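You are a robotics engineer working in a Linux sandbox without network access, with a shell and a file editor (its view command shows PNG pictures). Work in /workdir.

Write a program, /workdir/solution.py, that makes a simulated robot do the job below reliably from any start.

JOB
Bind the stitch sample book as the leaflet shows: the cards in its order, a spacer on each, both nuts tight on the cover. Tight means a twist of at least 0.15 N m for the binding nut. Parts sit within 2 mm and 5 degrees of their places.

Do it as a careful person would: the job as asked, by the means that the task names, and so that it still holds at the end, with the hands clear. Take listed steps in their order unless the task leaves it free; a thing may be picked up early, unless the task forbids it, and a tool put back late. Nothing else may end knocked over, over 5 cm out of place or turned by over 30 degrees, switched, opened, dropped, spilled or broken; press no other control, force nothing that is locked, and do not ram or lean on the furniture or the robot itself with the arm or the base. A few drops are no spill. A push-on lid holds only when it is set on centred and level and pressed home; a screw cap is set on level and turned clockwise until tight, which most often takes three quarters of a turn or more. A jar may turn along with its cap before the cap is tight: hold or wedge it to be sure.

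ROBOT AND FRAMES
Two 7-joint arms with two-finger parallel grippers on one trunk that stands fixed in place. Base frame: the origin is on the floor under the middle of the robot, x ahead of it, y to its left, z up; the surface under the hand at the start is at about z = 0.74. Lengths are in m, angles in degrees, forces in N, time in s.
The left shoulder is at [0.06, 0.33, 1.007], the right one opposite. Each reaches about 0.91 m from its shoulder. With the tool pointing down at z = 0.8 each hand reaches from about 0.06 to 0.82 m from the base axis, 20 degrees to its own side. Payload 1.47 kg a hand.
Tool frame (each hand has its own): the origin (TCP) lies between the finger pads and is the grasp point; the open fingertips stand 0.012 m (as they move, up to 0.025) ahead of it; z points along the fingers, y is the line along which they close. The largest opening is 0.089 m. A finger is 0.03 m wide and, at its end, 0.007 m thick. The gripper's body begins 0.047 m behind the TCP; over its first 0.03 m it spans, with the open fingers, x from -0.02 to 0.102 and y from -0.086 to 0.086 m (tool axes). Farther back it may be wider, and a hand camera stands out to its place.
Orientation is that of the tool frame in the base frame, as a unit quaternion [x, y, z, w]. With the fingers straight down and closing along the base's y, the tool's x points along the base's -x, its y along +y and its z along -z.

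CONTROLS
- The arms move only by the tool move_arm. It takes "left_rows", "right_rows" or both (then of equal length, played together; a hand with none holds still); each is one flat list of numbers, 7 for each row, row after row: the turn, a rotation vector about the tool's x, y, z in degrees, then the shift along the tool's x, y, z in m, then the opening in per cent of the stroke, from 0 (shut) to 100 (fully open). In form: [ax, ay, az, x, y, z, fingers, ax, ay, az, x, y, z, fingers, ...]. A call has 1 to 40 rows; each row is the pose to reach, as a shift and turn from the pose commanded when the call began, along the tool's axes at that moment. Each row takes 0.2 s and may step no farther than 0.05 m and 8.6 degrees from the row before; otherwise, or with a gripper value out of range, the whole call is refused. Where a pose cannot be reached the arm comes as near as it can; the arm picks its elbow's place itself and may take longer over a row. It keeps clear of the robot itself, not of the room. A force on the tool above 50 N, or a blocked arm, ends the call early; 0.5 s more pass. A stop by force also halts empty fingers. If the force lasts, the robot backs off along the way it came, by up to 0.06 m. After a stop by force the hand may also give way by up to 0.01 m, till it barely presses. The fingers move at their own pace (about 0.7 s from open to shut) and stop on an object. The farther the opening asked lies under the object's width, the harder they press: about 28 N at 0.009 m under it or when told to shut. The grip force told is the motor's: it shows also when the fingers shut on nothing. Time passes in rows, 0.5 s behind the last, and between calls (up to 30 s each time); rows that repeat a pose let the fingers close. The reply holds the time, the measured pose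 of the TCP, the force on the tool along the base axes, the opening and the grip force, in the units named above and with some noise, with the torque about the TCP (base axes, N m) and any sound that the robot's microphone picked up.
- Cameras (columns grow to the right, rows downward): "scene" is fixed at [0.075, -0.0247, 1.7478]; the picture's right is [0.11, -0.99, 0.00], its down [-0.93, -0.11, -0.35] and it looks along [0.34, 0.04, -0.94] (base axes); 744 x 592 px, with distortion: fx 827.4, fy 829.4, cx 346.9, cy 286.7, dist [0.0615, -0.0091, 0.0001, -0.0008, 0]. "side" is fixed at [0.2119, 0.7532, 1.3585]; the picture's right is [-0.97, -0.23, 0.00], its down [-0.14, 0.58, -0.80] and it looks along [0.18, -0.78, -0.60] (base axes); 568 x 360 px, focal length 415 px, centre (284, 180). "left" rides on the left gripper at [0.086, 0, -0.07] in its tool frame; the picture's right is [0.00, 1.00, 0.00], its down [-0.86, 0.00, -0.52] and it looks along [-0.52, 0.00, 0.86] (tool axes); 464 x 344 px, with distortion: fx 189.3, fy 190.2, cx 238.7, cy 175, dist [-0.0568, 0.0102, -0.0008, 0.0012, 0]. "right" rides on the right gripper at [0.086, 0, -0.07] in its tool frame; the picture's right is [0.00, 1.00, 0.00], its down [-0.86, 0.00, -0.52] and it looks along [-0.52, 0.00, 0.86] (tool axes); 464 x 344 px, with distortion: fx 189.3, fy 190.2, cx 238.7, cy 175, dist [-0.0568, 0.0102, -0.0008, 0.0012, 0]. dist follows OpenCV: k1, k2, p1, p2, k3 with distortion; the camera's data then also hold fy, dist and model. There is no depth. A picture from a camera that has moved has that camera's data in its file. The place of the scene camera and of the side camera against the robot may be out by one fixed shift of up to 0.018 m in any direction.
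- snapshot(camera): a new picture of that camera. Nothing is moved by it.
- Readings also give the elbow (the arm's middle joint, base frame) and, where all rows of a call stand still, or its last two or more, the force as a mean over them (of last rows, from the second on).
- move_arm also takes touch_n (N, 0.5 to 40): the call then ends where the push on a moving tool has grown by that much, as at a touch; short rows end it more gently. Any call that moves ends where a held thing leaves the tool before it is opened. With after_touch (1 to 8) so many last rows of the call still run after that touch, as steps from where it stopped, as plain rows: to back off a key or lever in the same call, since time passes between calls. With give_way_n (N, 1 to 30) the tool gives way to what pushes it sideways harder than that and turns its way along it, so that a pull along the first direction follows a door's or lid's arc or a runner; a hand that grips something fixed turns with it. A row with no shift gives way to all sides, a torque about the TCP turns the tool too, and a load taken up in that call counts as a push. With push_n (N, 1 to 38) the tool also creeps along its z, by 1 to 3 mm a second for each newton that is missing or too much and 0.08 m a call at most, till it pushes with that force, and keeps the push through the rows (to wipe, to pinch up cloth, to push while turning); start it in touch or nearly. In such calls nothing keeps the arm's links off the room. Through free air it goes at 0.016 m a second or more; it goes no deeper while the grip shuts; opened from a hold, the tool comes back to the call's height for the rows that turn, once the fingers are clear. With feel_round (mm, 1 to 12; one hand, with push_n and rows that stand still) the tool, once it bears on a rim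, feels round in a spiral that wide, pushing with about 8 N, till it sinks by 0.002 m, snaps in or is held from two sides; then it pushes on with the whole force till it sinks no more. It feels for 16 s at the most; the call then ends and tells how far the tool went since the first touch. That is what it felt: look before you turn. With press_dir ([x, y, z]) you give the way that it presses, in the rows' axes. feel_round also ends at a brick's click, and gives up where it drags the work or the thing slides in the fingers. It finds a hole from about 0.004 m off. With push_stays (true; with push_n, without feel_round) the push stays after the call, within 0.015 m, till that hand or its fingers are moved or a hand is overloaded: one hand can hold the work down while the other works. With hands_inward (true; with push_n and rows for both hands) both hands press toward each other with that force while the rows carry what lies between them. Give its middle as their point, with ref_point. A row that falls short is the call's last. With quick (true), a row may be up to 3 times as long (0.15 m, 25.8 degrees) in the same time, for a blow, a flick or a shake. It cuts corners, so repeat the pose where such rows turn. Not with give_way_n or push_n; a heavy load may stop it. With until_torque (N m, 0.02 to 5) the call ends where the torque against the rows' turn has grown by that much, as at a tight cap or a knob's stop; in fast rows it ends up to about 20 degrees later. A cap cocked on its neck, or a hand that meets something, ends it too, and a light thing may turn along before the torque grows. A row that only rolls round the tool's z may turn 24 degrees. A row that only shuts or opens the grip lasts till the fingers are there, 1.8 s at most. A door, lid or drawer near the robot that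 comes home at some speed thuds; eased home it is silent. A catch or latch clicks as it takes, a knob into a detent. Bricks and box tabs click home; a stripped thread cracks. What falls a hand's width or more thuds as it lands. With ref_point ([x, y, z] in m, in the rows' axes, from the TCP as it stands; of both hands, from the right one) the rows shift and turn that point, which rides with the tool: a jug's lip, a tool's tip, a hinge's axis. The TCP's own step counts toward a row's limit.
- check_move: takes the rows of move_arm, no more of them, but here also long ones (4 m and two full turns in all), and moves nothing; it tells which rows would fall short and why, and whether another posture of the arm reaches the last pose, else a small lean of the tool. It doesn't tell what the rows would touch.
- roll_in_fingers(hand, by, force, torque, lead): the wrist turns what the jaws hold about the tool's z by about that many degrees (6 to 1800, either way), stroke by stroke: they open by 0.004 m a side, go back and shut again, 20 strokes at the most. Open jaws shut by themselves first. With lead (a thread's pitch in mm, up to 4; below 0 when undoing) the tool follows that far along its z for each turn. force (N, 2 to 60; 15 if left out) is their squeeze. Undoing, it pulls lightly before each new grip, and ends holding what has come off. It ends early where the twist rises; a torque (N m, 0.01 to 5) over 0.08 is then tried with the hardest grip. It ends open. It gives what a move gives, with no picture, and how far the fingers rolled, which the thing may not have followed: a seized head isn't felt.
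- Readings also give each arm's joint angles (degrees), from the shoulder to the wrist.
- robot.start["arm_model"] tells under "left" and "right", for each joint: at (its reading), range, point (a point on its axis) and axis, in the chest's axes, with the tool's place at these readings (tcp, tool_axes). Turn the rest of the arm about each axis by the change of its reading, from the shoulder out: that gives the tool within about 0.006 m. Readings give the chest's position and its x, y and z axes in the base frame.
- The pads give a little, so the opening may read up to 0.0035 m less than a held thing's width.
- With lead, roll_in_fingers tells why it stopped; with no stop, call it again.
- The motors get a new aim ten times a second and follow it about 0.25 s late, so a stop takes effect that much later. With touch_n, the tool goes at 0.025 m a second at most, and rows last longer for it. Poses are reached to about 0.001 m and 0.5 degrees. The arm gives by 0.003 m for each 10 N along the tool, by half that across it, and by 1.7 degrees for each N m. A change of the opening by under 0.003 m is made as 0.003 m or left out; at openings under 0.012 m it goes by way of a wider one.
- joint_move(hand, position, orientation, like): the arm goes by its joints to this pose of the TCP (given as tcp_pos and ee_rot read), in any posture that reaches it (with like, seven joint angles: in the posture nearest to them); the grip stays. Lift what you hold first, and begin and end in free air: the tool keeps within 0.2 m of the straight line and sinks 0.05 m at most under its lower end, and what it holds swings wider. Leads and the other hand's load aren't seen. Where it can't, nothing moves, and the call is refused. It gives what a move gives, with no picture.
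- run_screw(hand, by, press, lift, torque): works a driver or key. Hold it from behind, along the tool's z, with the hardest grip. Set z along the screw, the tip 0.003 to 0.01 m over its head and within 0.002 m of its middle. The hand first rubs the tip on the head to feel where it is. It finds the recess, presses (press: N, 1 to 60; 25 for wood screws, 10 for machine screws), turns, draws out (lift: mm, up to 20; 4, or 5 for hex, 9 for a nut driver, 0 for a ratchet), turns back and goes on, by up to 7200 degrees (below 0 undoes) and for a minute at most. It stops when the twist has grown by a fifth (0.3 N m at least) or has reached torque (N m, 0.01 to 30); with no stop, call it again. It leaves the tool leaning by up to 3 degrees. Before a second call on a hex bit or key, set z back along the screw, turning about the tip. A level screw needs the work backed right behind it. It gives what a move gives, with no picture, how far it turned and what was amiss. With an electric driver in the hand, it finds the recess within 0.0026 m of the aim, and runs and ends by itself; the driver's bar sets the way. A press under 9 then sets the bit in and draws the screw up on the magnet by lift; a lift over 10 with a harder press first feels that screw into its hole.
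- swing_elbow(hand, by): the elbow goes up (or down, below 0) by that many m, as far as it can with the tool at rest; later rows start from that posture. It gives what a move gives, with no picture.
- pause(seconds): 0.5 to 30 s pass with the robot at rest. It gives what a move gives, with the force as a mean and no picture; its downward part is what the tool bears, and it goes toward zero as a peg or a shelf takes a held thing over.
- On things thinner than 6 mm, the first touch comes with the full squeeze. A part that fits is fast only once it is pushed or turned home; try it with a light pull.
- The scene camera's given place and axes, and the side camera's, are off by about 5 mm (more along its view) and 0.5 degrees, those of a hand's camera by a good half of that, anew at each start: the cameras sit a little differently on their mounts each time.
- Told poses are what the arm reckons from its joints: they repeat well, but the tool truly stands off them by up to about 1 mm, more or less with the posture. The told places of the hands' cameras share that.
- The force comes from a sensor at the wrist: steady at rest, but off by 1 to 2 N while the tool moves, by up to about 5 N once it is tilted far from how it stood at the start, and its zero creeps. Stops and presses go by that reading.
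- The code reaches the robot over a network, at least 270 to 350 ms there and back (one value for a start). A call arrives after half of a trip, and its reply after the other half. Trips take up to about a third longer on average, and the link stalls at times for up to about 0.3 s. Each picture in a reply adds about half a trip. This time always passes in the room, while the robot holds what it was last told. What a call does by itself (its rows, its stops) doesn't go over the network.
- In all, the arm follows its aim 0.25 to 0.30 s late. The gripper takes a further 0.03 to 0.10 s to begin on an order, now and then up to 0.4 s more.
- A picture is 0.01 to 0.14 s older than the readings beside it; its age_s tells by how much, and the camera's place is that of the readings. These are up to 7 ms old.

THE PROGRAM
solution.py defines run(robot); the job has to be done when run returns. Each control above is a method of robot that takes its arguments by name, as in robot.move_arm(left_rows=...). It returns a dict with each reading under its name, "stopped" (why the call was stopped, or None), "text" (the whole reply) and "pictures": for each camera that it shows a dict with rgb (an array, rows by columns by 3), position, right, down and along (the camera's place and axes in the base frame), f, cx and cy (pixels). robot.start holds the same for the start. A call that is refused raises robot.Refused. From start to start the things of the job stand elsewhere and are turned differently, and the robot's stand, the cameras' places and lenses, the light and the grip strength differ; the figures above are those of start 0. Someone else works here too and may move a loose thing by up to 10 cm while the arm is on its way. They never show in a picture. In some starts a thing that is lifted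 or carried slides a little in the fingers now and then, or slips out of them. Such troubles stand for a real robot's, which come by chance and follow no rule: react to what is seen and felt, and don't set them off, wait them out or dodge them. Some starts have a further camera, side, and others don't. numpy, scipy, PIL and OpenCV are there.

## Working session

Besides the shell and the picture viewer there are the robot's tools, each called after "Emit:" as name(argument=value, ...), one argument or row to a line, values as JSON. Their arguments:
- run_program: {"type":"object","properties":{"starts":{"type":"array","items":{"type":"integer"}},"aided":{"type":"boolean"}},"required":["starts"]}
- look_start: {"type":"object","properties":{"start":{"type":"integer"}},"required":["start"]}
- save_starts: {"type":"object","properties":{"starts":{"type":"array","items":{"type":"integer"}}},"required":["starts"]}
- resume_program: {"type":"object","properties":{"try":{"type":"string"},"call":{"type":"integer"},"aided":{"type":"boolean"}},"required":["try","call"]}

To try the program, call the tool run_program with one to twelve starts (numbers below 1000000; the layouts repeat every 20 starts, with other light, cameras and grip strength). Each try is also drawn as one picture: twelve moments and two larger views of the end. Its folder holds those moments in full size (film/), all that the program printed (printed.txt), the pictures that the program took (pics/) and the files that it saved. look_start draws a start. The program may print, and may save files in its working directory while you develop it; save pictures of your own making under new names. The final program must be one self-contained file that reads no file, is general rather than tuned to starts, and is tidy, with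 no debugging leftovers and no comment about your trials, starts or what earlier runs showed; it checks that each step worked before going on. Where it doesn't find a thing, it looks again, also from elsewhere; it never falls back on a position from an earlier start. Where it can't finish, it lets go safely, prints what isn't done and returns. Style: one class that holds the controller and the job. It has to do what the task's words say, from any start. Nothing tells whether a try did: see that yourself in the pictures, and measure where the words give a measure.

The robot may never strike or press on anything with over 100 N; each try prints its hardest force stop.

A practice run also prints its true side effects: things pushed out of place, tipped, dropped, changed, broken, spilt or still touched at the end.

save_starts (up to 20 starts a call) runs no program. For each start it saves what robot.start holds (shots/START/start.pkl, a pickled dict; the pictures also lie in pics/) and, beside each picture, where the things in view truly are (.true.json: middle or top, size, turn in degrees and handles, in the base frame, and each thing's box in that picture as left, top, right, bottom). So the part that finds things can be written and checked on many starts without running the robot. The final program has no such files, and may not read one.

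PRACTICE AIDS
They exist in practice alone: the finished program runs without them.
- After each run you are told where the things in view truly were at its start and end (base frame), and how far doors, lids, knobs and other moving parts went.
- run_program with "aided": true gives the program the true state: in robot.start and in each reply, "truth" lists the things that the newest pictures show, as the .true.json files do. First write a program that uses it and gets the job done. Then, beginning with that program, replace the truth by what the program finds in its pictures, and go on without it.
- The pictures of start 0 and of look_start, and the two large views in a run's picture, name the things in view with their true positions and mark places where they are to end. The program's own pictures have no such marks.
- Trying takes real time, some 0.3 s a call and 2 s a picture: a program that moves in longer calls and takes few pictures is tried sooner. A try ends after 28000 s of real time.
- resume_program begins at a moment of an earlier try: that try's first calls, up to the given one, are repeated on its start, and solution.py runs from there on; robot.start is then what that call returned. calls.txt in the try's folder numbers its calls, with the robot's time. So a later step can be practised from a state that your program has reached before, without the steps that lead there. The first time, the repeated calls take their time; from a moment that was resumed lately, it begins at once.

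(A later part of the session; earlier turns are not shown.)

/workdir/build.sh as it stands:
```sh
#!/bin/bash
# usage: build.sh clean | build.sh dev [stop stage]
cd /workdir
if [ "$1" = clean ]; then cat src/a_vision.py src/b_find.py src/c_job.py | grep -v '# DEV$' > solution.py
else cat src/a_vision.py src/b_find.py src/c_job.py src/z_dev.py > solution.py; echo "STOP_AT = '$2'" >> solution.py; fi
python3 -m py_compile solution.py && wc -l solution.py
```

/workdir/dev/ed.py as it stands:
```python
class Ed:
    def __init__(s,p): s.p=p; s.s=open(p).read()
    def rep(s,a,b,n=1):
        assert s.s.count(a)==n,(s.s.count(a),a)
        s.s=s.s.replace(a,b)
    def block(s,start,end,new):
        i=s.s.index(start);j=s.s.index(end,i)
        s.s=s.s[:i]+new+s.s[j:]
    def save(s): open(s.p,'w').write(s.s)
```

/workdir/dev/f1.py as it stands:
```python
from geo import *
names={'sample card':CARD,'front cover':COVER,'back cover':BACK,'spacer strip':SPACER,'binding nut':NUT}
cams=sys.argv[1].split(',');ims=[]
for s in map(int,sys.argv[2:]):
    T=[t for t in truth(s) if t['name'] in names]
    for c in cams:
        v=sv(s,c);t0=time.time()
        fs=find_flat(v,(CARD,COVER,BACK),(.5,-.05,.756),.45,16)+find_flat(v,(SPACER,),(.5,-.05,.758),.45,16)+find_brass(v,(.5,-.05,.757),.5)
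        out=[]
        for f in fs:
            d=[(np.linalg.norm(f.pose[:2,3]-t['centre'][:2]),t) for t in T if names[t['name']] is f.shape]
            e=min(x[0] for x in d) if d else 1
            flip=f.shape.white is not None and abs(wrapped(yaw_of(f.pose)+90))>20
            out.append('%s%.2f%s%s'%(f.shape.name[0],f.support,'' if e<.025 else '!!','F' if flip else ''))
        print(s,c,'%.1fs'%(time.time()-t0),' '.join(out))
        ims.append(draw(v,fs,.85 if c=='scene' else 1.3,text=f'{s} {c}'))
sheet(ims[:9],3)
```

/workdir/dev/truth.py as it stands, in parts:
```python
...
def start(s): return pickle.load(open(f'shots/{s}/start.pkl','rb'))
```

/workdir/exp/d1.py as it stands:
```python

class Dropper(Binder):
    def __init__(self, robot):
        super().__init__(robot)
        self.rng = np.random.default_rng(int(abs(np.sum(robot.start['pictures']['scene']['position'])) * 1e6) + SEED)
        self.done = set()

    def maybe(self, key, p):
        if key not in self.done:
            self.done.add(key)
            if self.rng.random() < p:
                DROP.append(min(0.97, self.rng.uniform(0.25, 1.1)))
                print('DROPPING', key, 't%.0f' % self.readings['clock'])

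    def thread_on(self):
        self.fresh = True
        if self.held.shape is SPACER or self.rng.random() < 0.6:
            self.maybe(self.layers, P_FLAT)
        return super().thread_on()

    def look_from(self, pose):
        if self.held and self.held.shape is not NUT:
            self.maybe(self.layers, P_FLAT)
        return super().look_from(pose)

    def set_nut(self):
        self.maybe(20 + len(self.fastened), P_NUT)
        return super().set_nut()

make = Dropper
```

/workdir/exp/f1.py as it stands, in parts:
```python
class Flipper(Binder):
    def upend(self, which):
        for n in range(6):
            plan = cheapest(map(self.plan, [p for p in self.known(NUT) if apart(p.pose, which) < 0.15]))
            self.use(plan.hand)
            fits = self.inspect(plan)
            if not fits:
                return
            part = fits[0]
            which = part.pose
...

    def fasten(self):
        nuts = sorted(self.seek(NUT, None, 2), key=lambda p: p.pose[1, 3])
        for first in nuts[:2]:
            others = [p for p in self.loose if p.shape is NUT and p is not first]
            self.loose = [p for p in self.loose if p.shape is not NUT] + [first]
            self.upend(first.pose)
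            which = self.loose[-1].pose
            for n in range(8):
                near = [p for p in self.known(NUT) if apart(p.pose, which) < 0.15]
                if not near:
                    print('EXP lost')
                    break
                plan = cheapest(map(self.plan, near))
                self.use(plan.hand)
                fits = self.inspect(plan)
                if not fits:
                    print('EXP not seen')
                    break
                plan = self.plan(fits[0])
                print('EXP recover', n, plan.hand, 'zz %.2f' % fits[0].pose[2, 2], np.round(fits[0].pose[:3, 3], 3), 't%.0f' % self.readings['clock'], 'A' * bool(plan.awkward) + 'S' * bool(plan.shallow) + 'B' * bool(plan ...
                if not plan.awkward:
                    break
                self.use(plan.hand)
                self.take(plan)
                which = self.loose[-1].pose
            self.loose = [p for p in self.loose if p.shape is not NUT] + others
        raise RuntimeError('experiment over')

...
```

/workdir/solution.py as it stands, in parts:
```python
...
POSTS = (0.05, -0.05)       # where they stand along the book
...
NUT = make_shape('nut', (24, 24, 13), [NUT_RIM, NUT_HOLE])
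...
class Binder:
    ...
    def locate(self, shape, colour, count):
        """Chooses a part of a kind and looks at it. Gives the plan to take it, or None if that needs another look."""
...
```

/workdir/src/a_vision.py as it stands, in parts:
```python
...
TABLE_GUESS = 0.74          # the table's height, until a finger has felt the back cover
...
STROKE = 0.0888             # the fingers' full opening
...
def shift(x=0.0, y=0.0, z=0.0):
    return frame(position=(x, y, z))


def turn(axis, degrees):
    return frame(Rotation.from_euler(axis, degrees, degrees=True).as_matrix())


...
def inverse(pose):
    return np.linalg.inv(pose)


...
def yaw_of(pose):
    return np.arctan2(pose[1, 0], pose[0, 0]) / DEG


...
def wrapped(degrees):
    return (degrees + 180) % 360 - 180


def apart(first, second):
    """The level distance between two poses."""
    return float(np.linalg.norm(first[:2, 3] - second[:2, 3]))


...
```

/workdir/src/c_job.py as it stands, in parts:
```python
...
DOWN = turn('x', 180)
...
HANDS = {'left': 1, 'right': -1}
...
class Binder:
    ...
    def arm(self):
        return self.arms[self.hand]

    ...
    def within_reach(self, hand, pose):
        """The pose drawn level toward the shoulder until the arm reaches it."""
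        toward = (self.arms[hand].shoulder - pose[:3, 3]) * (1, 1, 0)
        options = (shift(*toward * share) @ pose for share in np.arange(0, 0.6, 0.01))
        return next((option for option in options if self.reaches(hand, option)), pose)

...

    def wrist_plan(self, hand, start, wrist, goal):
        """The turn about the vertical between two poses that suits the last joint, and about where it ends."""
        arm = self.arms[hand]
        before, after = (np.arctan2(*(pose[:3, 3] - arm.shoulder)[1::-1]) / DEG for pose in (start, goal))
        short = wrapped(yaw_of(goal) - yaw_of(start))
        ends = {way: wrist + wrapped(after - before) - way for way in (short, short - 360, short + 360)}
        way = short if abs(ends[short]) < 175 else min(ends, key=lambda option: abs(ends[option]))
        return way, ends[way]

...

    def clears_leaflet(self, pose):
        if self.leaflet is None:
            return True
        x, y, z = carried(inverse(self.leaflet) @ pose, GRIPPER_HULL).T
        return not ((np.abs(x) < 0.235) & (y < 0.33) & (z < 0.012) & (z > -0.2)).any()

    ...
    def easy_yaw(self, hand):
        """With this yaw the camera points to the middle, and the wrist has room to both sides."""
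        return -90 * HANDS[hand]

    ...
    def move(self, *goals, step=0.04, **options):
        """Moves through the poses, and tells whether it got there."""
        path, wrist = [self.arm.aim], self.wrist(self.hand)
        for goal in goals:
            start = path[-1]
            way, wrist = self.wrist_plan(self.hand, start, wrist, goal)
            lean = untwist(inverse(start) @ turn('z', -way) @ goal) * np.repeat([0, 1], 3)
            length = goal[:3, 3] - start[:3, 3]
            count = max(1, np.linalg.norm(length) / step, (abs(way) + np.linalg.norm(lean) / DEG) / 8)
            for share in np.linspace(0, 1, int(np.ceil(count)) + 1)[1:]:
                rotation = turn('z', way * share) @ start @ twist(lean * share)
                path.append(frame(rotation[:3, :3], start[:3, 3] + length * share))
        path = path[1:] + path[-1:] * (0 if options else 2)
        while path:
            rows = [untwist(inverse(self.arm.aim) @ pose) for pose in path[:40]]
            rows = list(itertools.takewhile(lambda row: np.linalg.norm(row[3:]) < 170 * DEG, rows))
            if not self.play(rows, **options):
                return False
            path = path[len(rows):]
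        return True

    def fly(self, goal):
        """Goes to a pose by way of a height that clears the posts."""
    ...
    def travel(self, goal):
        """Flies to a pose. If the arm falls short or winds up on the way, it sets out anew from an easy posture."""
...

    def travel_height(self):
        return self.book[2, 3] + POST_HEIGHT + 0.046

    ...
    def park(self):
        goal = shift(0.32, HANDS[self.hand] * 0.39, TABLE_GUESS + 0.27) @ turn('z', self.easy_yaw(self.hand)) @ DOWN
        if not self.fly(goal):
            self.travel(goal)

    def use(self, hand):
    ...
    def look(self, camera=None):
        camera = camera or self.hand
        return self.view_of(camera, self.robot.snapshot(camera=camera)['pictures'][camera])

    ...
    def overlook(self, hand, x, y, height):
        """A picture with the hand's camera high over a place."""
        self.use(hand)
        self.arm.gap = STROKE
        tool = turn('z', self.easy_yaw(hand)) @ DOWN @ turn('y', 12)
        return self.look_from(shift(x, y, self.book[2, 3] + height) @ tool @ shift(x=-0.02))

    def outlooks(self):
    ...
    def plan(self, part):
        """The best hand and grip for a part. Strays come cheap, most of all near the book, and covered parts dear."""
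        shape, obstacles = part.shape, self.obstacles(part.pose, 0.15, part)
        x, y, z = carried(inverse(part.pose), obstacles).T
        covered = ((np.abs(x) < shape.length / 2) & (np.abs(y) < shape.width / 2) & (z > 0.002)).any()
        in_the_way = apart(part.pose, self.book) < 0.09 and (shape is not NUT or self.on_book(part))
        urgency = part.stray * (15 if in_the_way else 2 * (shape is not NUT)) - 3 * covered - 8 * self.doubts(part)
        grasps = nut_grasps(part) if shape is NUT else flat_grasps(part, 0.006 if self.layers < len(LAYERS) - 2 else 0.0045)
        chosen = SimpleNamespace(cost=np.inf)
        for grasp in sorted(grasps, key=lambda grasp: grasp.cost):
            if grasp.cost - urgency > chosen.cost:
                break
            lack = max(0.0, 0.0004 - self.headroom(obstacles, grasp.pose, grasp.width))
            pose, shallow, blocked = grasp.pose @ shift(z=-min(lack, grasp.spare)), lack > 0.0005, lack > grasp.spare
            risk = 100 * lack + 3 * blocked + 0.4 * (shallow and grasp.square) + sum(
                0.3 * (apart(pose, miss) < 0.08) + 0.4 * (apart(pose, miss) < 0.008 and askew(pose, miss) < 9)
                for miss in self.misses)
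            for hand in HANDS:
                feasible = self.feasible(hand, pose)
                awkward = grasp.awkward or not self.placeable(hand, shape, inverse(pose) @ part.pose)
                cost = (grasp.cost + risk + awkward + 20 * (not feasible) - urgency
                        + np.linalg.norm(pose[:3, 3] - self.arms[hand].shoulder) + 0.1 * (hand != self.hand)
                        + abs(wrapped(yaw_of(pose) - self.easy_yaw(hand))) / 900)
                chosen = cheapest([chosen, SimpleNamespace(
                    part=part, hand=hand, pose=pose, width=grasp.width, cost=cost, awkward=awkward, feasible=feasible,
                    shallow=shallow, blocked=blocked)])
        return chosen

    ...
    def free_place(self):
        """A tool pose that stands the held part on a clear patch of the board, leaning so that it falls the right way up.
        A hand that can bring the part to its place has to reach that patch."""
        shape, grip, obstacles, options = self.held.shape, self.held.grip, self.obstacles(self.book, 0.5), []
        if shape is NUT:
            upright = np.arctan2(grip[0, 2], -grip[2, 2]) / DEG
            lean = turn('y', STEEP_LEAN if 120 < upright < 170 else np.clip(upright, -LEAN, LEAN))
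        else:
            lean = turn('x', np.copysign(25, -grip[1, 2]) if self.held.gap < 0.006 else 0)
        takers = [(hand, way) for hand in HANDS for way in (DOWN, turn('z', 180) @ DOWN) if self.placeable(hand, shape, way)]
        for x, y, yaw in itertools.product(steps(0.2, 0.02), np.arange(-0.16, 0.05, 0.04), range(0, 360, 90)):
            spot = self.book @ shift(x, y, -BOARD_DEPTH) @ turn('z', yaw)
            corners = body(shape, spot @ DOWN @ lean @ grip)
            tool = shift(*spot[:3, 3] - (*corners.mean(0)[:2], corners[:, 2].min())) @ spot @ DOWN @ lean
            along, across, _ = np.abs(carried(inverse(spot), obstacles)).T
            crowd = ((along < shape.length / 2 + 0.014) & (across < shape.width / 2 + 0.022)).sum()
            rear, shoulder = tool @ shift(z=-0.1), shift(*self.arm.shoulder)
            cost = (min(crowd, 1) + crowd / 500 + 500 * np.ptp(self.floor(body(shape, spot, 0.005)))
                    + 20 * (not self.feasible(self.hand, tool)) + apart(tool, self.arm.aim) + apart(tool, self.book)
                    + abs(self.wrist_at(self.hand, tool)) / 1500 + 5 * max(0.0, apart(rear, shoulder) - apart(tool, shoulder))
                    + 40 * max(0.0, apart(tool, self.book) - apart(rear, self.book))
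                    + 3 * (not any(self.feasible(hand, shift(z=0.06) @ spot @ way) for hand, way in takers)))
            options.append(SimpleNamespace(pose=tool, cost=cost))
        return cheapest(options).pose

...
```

```bash
cd /workdir; for s in 0 2 7; do echo == $s; grep -B2 -A1 "ASTRAY" runs/025_start$s/trace.txt | grep -v PIC | cut -c1-270; done; awk '/STAGE stacked/{c=1} c' runs/025_start13/trace.txt | head -24 | grep -v "   #" | cut -c1-200
```

```text
== 0
   #58 t163 w208 r n20 (0.505 -0.1078 0.7722) y0 j175 e[-0.1 -0.3 -0.2 | 0.00 0.00 -0.13] F(-0.7 -0.3 0.3) Tz0.08 g22.0/14 {'touch_n': 3}  stopped in row 19 (right hand): TOUCH 
   #59 t164 w210 r n2 (0.5051 -0.1078 0.7722) y0 j175 e[-0.0 -0.3 -0.1 | 0.16 0.00 -0.17] F(-0.1 -0.4 -0.1) Tz0.07 g37.6/0    
   #60 t171 w216 r n21 (0.4611 -0.108 0.7976) y139 j56 e[-8.9 2.0 -5.0 | -25.64 -0.22 14.76] F(-0.2 0.1 -0.1) Tz0.00 g37.6/0  ASTRAY  ['right hand out of reach, approached as far as the arm can: row 18 (row 18: joint 5, 6 at its end (1 is at the shoulder); short by 0.00
   #61 t175 w221 r n18 (0.5249 -0.1449 0.8505) y90 j97 e[-0.3 0.1 0.4 | -0.08 0.08 -0.00] F(-0.2 0.1 0.2) Tz0.01 g88.4/0    
--
survey nut 3 ((0.68 [525.1 -107.7 748.9 | 179.68 0.00 0.27] 0))
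EXP recover 0 right zz -1.00 [ 0.53 -0.11  0.75] t189 AS
   #73 t194 w246 r n6 (0.5289 -0.089 0.8388) y90 j116 e[-10.9 3.8 3.8 | -0.20 2.73 0.21] F(-0.2 0.3 0.3) Tz0.02 g38.0/0  ASTRAY  ['right hand out of reach, approached as far as the arm can: row 4 (row 4: joint 6 at its end (1 is at the shoulder); short by 0.013 m and 3.
   #74 t196 w248 r n5 (0.499 -0.1206 0.9395) y90 j108 e[-0.4 -1.0 0.7 | -0.21 -0.08 0.20] F(-0.1 -0.2 0.3) Tz0.01 g38.0/0    
== 2
   #2 t11 w19 l n14 (0.3199 0.3898 1.009) y-90 j96 e[0.2 0.1 0.6 | -0.16 -0.00 0.16] F(0.4 0.1 0.1) Tz0.01 g88.7/0    
   #3 t14 w22 r n10 (0.7212 -0.1892 1.077) y179 j168 e[0.3 0.2 0.2 | -0.05 -0.00 -0.07] F(0 -0.4 0.3) Tz0.05 g88.7/0    
   #4 t18 w26 r n21 (0.6411 -0.1651 1.028) y-52 j61 e[10.4 2.7 -26.2 | 23.95 0.35 30.90] F(0.2 -0.1 0.6) Tz0.02 g88.7/0  ASTRAY  ['right hand out of reach, approached as far as the arm can: row 17 (row 17: joint 1 at its end (1 is at the shoulder); short by 0.004 m and 
   #5 t20 w28 r n21 (0.641 -0.1646 1.028) y-52 j61 e[54.8 -44.6 3.4 | 102.48 0.88 132.25] F(0.3 0.1 0.5) Tz0.04 g88.7/0  ASTRAY  ['right hand out of reach, approached as far as the arm can: row 1 (row 1: the arm is stretched; short by 0.003 m and 8.0 degrees)']
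--
shares ((1 0 0.05 0 0.04) (0 1 0.1 0 0) (0 0 0.72 0 0) (0 0 0.07 1 0.22) (0 0 0.06 0 0.74))
order ((-0.26 -0.46) (-0.26 0.15) (0.11 0.63) (0.17 -0.31) (0.41 0.04))
   #10 t45 w64 l n26 (0.6859 -0.1079 1.06) y-166 j121 e[91.3 4.4 -208.7 | 49.83 -9.34 145.99] F(0 0.1 -0.5) Tz-0.04 g50.0/0  ASTRAY  ['left hand out of reach, approached as far as the arm can: row 3 (row 3: the arm is stretched; short by 0.007 m and 5.0 degrees)']
   #11 t48 w67 l n10 (0.499 0.12 0.9398) y-166 j98 e[0.9 0.2 -0.4 | -0.23 0.08 0.07] F(0.2 0.1 0.1) Tz-0.03 g50.0/0    
--
survey nut 3 ((0.39 [531.1 -209.7 755.5 | 69.78 -68.73 -68.59] 90))
EXP upend 1 zz -0.00 t181
   #70 t187 w243 r n15 (0.5743 -0.234 0.842) y47 j135 e[-6.8 34.2 -2.4 | -10.14 9.84 -29.14] F(0.5 0.1 -0.7) Tz-0.01 g38.0/0  ASTRAY  ['right hand out of reach, approached as far as the arm can: row 8 (row 8: joint 6 at its end (1 is at the shoulder); short by 0.003 m a
   #71 t189 w246 r n7 (0.4994 -0.12 0.9406) y47 j150 e[-0.5 -0.4 -0.5 | -0.06 0.11 -0.10] F(0.7 -0.1 -0.2) Tz-0.03 g38.0/0    
== 7
   #1 t8 w12 l n14 (0.3205 0.3898 1.009) y-90 j91 e[0.2 -0.5 0.6 | -0.08 0.08 0.32] F(-0.1 -0.1 -0.2) Tz-0.01 g88.7/0    
   #2 t11 w15 r n11 (0.7195 -0.15 1.067) y177 j172 e[0.4 -0.1 -0.1 | 0.13 -0.19 0.36] F(-3.3 0.9 0.7) Tz-0.07 g88.7/0    
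   #3 t16 w19 r n21 (0.6377 -0.1391 1.019) y-50 j62 e[9.0 -2.3 -22.0 | 21.37 0.45 27.71] F(2.7 0 0) Tz0.21 g88.7/0  ASTRAY  ['right hand out of reach, approached as far as the arm can: row 17 (row 17: the arm is stretched; short by 0.002 m and 3.0 degrees)']
   #4 t17 w21 r n21 (0.6378 -0.1398 1.02) y-50 j62 e[45.3 -50.8 7.6 | 100.68 1.34 130.22] F(2.5 0 0.2) Tz0.19 g88.7/0  ASTRAY  ['right hand out of reach, approached as far as the arm can: row 1 (row 1: the arm is stretched; short by 0.003 m and 8.0 degrees)']
--
shares ((1 0 0.07 0 0.05) (0 1 0.08 0 0) (0 0 0.72 0 0) (0 0 0.07 1 0.09) (0 0 0.07 0 0.86))
order ((-0.27 -0.48) (-0.25 0.15) (0.13 0.67) (0.19 -0.31) (0.42 0.05))
   #9 t43 w58 l n25 (0.7034 -0.0846 1.041) y-162 j121 e[112.0 -3.3 -185.8 | 46.85 -11.55 136.10] F(0.8 -0.9 0) Tz0.09 g49.9/0  ASTRAY  ['left hand out of reach, approached as far as the arm can: row 4 (row 4: the arm is stretched; short by 0.008 m and 6.0 degrees)']
   #10 t46 w62 l n10 (0.5002 0.1204 0.9402) y-163 j96 e[-0.4 0.3 0.0 | -0.12 0.09 0.04] F(0.5 -0.7 -0.2) Tz0.06 g49.9/0    
STAGE stacked 80.5 102 28
survey card 1 ((0.95 [498.5 -224.0 758.7 | -0.00 -0.15 -90.35] 0))
survey front cover 1 ()
survey spacer 1 ()
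survey nut 3 ()
EXP lost
survey card 1 ((0.88 [497.4 -223.7 758.9 | 0.05 0.07 -90.33] 0))
survey front cover 1 ()
survey spacer 1 ()
survey nut 3 ((0.78 [523.3 -103.5 760.6 | -0.06 -0.02 0.00] 0))
EXP upend 0 zz 1.00 t103
```

```bash
cd /workdir; cat > /tmp/e3.py <<'EOF'
import sys; sys.path.insert(0,'dev')
from ed import Ed
e=Ed('src/c_job.py')
e.rep('''    def wrist_plan(self, hand, start, wrist, goal):
        """The turn about the vertical between two poses that suits the last joint, and about where it ends."""''',
'''    def wrist_plan(self, hand, start, wrist, goal, free=True):
        """The turn about the vertical between two poses, and about where the last joint ends.
        In free air it is the long way round if that joint needs it."""''')
e.rep("way = short if abs(ends[short]) < 175 else min(","way = short if abs(ends[short]) < 175 or not free else min(")
e.rep('''            way, wrist = self.wrist_plan(self.hand, start, wrist, goal)
''','''            free = min(start[2, 3], goal[2, 3]) > self.travel_height() - 0.003
            way, wrist = self.wrist_plan(self.hand, start, wrist, goal, free)
''')
e.rep('''    def clears_leaflet(self, pose):''','''    def strain(self, hand, pose):
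        """A cost for how far the tool leans away from its own shoulder."""
        shoulder = shift(*self.arms[hand].shoulder)
        return 5 * max(0.0, apart(pose @ shift(z=-0.1), shoulder) - apart(pose, shoulder))

    def clears_leaflet(self, pose):''')
e.rep('''            rear, shoulder = tool @ shift(z=-0.1), shift(*self.arm.shoulder)
''','')
e.rep('''/ 1500 + 5 * max(0.0, apart(rear, shoulder) - apart(tool, shoulder))
                    + 40 * max(0.0, apart(tool, self.book) - apart(rear, self.book))''','''/ 1500 + self.strain(self.hand, tool)
                    + 40 * max(0.0, apart(tool, self.book) - apart(tool @ shift(z=-0.1), self.book))''')
e.rep('''+ abs(wrapped(yaw_of(pose) - self.easy_yaw(hand))) / 900)''','''+ abs(wrapped(yaw_of(pose) - self.easy_yaw(hand))) / 900 + self.strain(hand, pose))''')
e.rep('''            self.arm.gap = STROKE
            self.travel(self.within_reach(hand, camera @ inverse(self.arm.camera)))
            view = self.look()
''','''            self.arm.gap, before = STROKE, self.arm.aim
            self.reach(self.within_reach(hand, camera @ inverse(self.arm.camera)))
            view = self.look()
            self.reach(before)
''')
e.rep('''        goal = shift(0.32, HANDS[self.hand] * 0.39, TABLE_GUESS + 0.27) @ turn('z', self.easy_yaw(self.hand)) @ DOWN
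        if not self.fly(goal):
            self.travel(goal)
''','''        self.reach(shift(0.32, HANDS[self.hand] * 0.39, TABLE_GUESS + 0.27) @ turn('z', self.easy_yaw(self.hand)) @ DOWN)
''')
e.rep('''    def travel_height(self):''','''    def reach(self, goal):
        """Travels to a pose at which the arm's posture doesn't matter."""
        return self.fly(goal) or self.travel(goal)

    def travel_height(self):''')
e.save()
EOF
python3 /tmp/e3.py; for r in runs/024_*; do echo $r; sed -n 1,14p $r/trace.txt | grep -v "^survey\|^shares\|^order" | cut -c1-135 | head -8; done | head -90
```

```text
runs/024_start1
   #1 t6 w9 l n14 (0.3196 0.3898 1.009) y-90 j91 e[0.2 0.4 0.6 | -0.08 0.08 0.16] F(-0.1 0 0.2) Tz-0.02 g88.8/0    
   #2 t10 w15 r n13 (0.665 0.0416 1.075) y-178 j-149 e[0.1 -0.0 0.6 | -0.07 -0.03 -0.16] F(0.4 -0.6 -0.3) Tz0.05 g88.8/0    
   #3 PIC 0 right
leaflet 0.7303 [8.2 -5.5 0.7 | -1.88 -1.07 -0.26]
runs/024_start13
   #1 t6 w11 r n14 (0.3195 -0.3903 1.01) y90 j-73 e[-0.3 -0.5 -0.2 | 0.00 0.16 -0.16] F(0.5 0 0.3) Tz0.00 g88.9/0    
   #2 t8 w16 l n9 (0.6019 0.0598 1.085) y-178 j135 e[0.1 -0.3 0.1 | -0.08 0.13 0.13] F(-0.3 -0.3 0.5) Tz0.05 g88.9/0    
   #3 PIC 0 left
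leaflet 0.8851 [16.0 -8.6 -14.3 | -0.57 0.75 0.40]
runs/024_start14
   #1 t6 w11 l n14 (0.3197 0.3901 1.01) y-90 j100 e[-0.1 0.3 0.2 | 0.00 0.16 0.00] F(0.1 0.2 -0.3) Tz0.00 g88.7/0    
   #2 t9 w17 r n11 (0.7552 -0.1698 1.078) y174 j176 e[-0.3 0.2 0.0 | -0.22 0.00 0.11] F(0.1 -0.4 0) Tz0.02 g88.7/0    
   #3 t13 w22 r n21 (0.6658 -0.1529 1.03) y-61 j69 e[14.1 -3.3 -31.4 | 26.48 0.03 34.39] F(0.3 -0.6 0.6) Tz0.02 g88.7/0  ASTRAY  ['righ
   #4 t14 w25 r n21 (0.6659 -0.1532 1.03) y-61 j70 e[40.9 -57.9 11.6 | 99.95 0.42 130.94] F(0.3 -0.9 0.5) Tz0.00 g88.7/0  ASTRAY  ['rig
   #5 PIC 0 right
leaflet 0.4231 [-229.4 -1.4 -31.5 | -0.14 0.13 -0.05]
   #6 t22 w40 r n26 (0.3196 -0.389 1.011) y90 j-56 e[1.0 -0.4 -0.6 | 0.08 -0.24 -0.00] F(0.1 0.2 0) Tz0.01 g88.7/0    
   #7 t26 w48 l n19 (0.7267 -0.0884 1.08) y174 j136 e[-0.2 -0.4 -0.1 | 0.12 0.06 -0.19] F(-2.1 -0.2 -0.4) Tz0.05 g88.7/0    
runs/024_start16
   #1 t6 w10 l n14 (0.3193 0.3901 1.01) y-90 j96 e[-0.1 0.7 0.1 | 0.08 0.24 -0.16] F(-0.1 -0.2 0.2) Tz0.00 g88.7/0    
   #2 t12 w17 r n23 (0.5502 -0.286 1.06) y-16 j30 e[0.2 0.4 0.1 | 0.04 0.10 0.08] F(-0.3 -0.5 -0.3) Tz-0.04 g88.7/0    
   #3 t17 w23 r n23 (0.6489 -0.1233 1.071) y149 j-93 e[0.0 -0.2 -0.3 | 0.26 0.01 -0.22] F(-0.5 0.1 0.2) Tz0.03 g88.7/0    
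   #4 t19 w26 r n5 (0.6621 -0.102 1.072) y170 j-109 e[0.1 0.1 0.1 | -0.15 -0.13 0.21] F(0 0.2 0.3) Tz0.01 g88.7/0    
   #5 PIC 0 right
leaflet 0.8045 [13.8 -5.7 5.6 | -1.10 0.13 -0.25]
runs/024_start17
   #1 t6 w11 r n14 (0.3197 -0.3901 1.01) y90 j-75 e[-0.1 -0.3 -0.2 | 0.16 0.16 -0.16] F(-0.1 0.3 0) Tz-0.01 g88.7/0    
   #2 t10 w15 l n11 (0.7654 0.1546 1.081) y-177 j157 e[-0.3 -0.2 -0.4 | 0.02 -0.17 0.13] F(-0.5 -0.6 0) Tz0.05 g88.7/0    
   #3 PIC 0 left
leaflet 0.7115 [10.8 -10.8 -1.8 | -0.77 -0.11 -0.34]
runs/024_start18
   #1 t6 w16 l n14 (0.3199 0.3901 1.01) y-90 j91 e[-0.1 0.1 0.4 | 0.16 0.00 0.08] F(0.2 0.4 0.1) Tz0.00 g88.8/0    
   #2 t10 w21 r n13 (0.775 -0.044 1.087) y-174 j-172 e[0.3 0.1 0.1 | -0.12 0.06 0.19] F(-0.6 0.4 -0.2) Tz-0.02 g88.8/0    
   #3 PIC 0 right
leaflet 0.7758 [-8.6 -18.7 2.6 | -0.64 1.20 -0.37]
runs/024_start19
   #1 t6 w17 l n14 (0.3192 0.3899 1.01) y-90 j99 e[0.1 0.8 0.4 | -0.24 0.08 0.00] F(0.1 -0.2 0) Tz0.00 g88.7/0    
   #2 t12 w25 r n23 (0.4977 -0.2931 1.081) y-17 j22 e[0.3 -0.4 -0.1 | 0.00 0.10 -0.15] F(0.3 0.2 -0.1) Tz0.03 g88.7/0    
   #3 t17 w33 r n23 (0.5811 -0.185 1.071) y146 j-109 e[-0.1 -0.2 0.2 | 0.13 -0.20 0.17] F(-0.4 0.5 -0.1) Tz-0.03 g88.7/0    
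   #4 t19 w37 r n6 (0.5959 -0.1666 1.07) y175 j-144 e[-0.2 -0.7 0.3 | 0.34 -0.03 0.12] F(-0.5 0.5 0.4) Tz-0.05 g88.7/0    
   #5 PIC 0 right
leaflet 0.7958 [10.3 3.0 -1.6 | -0.87 -0.32 0.07]
runs/024_start2
   #1 t6 w11 l n14 (0.3201 0.3902 1.01) y-90 j96 e[-0.2 -0.1 0.3 | -0.08 -0.24 0.00] F(0.1 0 0) Tz0.01 g88.7/0    
   #2 t9 w16 r n10 (0.7222 -0.1877 1.074) y179 j168 e[0.5 0.3 0.1 | -0.09 0.10 -0.19] F(-0.3 -0.2 0.2) Tz0.01 g88.7/0    
   #3 t13 w22 r n21 (0.6411 -0.1633 1.026) y-51 j62 e[9.5 1.6 -26.0 | 23.48 0.48 30.16] F(0.2 0.3 0.3) Tz0.03 g88.7/0  ASTRAY  ['right 
   #4 t14 w26 r n21 (0.6408 -0.1649 1.026) y-50 j61 e[53.7 -46.1 3.8 | 101.97 2.21 131.33] F(0.4 0 0.4) Tz0.03 g88.7/0  ASTRAY  ['right
   #5 PIC 0 right
leaflet 0.3587 [-334.7 43.1 -73.6 | -0.51 -8.53 -5.42]
   #6 t22 w40 r n25 (0.3206 -0.3904 1.01) y90 j-62 e[-0.4 0.6 -0.1 | -0.08 0.24 -0.16] F(0.1 -0.1 -0.2) Tz0.01 g88.7/0    
   #7 t27 w49 l n19 (0.6973 -0.1093 1.076) y179 j127 e[-0.4 0.2 -0.7 | 0.05 0.09 -0.08] F(-0.1 0.1 -0.1) Tz-0.01 g88.7/0    
runs/024_start3
   #1 t6 w12 r n14 (0.3196 -0.3901 1.01) y90 j-74 e[-0.1 -0.4 -0.4 | 0.00 0.16 0.16] F(0 0.1 0) Tz0.00 g89.0/0    
   #2 t9 w16 l n10 (0.6812 0.0181 1.084) y-174 j129 e[-0.1 -0.2 -0.2 | -0.00 0.04 -0.17] F(0.2 0.5 -0.4) Tz-0.06 g89.0/0    
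   #3 PIC 0 left
leaflet 0.813 [13.1 -8.8 -16.2 | -1.49 -2.11 0.01]
runs/024_start4
   #1 t6 w10 l n14 (0.3195 0.3902 1.01) y-90 j94 e[-0.2 0.5 -0.1 | 0.00 0.32 -0.08] F(0.3 -0.3 0.1) Tz0.00 g88.7/0    
   #2 t10 w15 r n11 (0.6078 -0.1887 1.08) y-170 j161 e[-0.3 0.2 -0.1 | -0.24 0.02 -0.10] F(0 0.2 0.1) Tz-0.04 g88.7/0    
   #3 PIC 0 right
leaflet 0.7443 [-6.6 -4.3 -10.3 | -1.32 0.86 -0.46]
runs/024_start5
   #1 t6 w16 l n14 (0.3205 0.3897 1.01) y-90 j106 e[0.3 -0.5 -0.2 | 0.00 0.16 0.16] F(0 0 0.3) Tz0.00 g88.9/0    
   #2 t12 w25 r n23 (0.5309 -0.305 1.06) y-17 j29 e[0.3 0.8 -0.3 | -0.04 -0.04 0.22] F(-0.1 -0.3 -0.2) Tz-0.01 g88.9/0    
   #3 t18 w33 r n23 (0.5951 -0.1682 1.074) y147 j-90 e[0.6 -0.7 -0.7 | -0.03 -0.17 -0.05] F(0 0.4 0.4) Tz-0.04 g88.9/0    
   #4 t20 w37 r n6 (0.608 -0.1446 1.076) y175 j-110 e[-0.5 -0.1 0.1 | 0.10 -0.13 -0.11] F(-0.1 0.3 -0.2) Tz-0.03 g88.9/0    
   #5 t22 w40 r n7 (0.4994 -0.1197 0.9398) y175 j-85 e[0.6 0.2 -0.2 | 0.08 -0.10 -0.08] F(0 0.3 -0.1) Tz-0.03 g88.9/0    
UNWOUND (-7.9 -10.9 36.1 142.5 -44.9 20.5 -106.5) None
   #7 t27 w46 r n7 (0.6071 -0.1454 1.076) y175 j-135 e[0.3 -1.0 -0.3 | -0.01 0.02 -0.08] F(-0.1 0.5 -0.3) Tz-0.05 g88.9/0    
   #8 PIC 0 right
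runs/024_start9
   #1 t6 w9 l n14 (0.3196 0.3899 1.01) y-90 j91 e[0.1 0.4 0.1 | 0.08 -0.08 0.00] F(-0.1 -0.1 -0.2) Tz0.01 g88.8/0    
   #2 t9 w13 r n10 (0.6894 -0.1097 1.082) y-180 j174 e[0.5 0.3 -0.7 | 0.10 0.08 -0.04] F(0.2 -0.6 3) Tz0.07 g88.8/0    
   #3 t11 w15 r n8 (0.4994 -0.1204 0.9402) y-180 j166 e[0.3 -0.4 -0.5 | -0.03 -0.08 0.00] F(-0.2 -0.8 2.9) Tz0.07 g88.8/0    
UNWOUND (-5.3 11.6 54.1 123 114.7 -39.9 94.4) None
   #5 t16 w22 r n8 (0.6789 -0.1112 1.072) y-180 j38 e[15.0 -1.1 0.7 | 0.03 0.19 0.10] F(0.2 -0.7 2.4) Tz0.06 g88.8/0  ASTRAY  ['right h
   #6 PIC 0 right
leaflet 0.7021 [-11.8 -11.5 9.1 | -1.72 -0.25 0.06]
```

```bash
cd /workdir; python3 - <<'EOF'
s=open('exp/f1.py').read()
up=s[s.index('    def upend'):s.index('    def lay')]
d=open('exp/d1.py').read().replace('make = Dropper','')
d=d.rstrip()+'\n\n'+up+'''    def fasten(self):
        if self.rng.random() < P_UP:
            for _ in range(5):
                plan = self.locate(NUT, None, len(POSTS) - len(self.fastened))
                if plan:
                    self.upend(plan.part.pose)
                    break
            self.misses = []
        return super().fasten()

make = Dropper
'''
open('exp/d2.py','w').write(d)
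EOF
./build.sh dev ''; (echo 'SEED=3; P_FLAT=0.15; P_NUT=0.6; P_UP=0.3'; cat exp/d2.py) >> solution.py; python3 -m py_compile solution.py
```

```text
1956 solution.py
```

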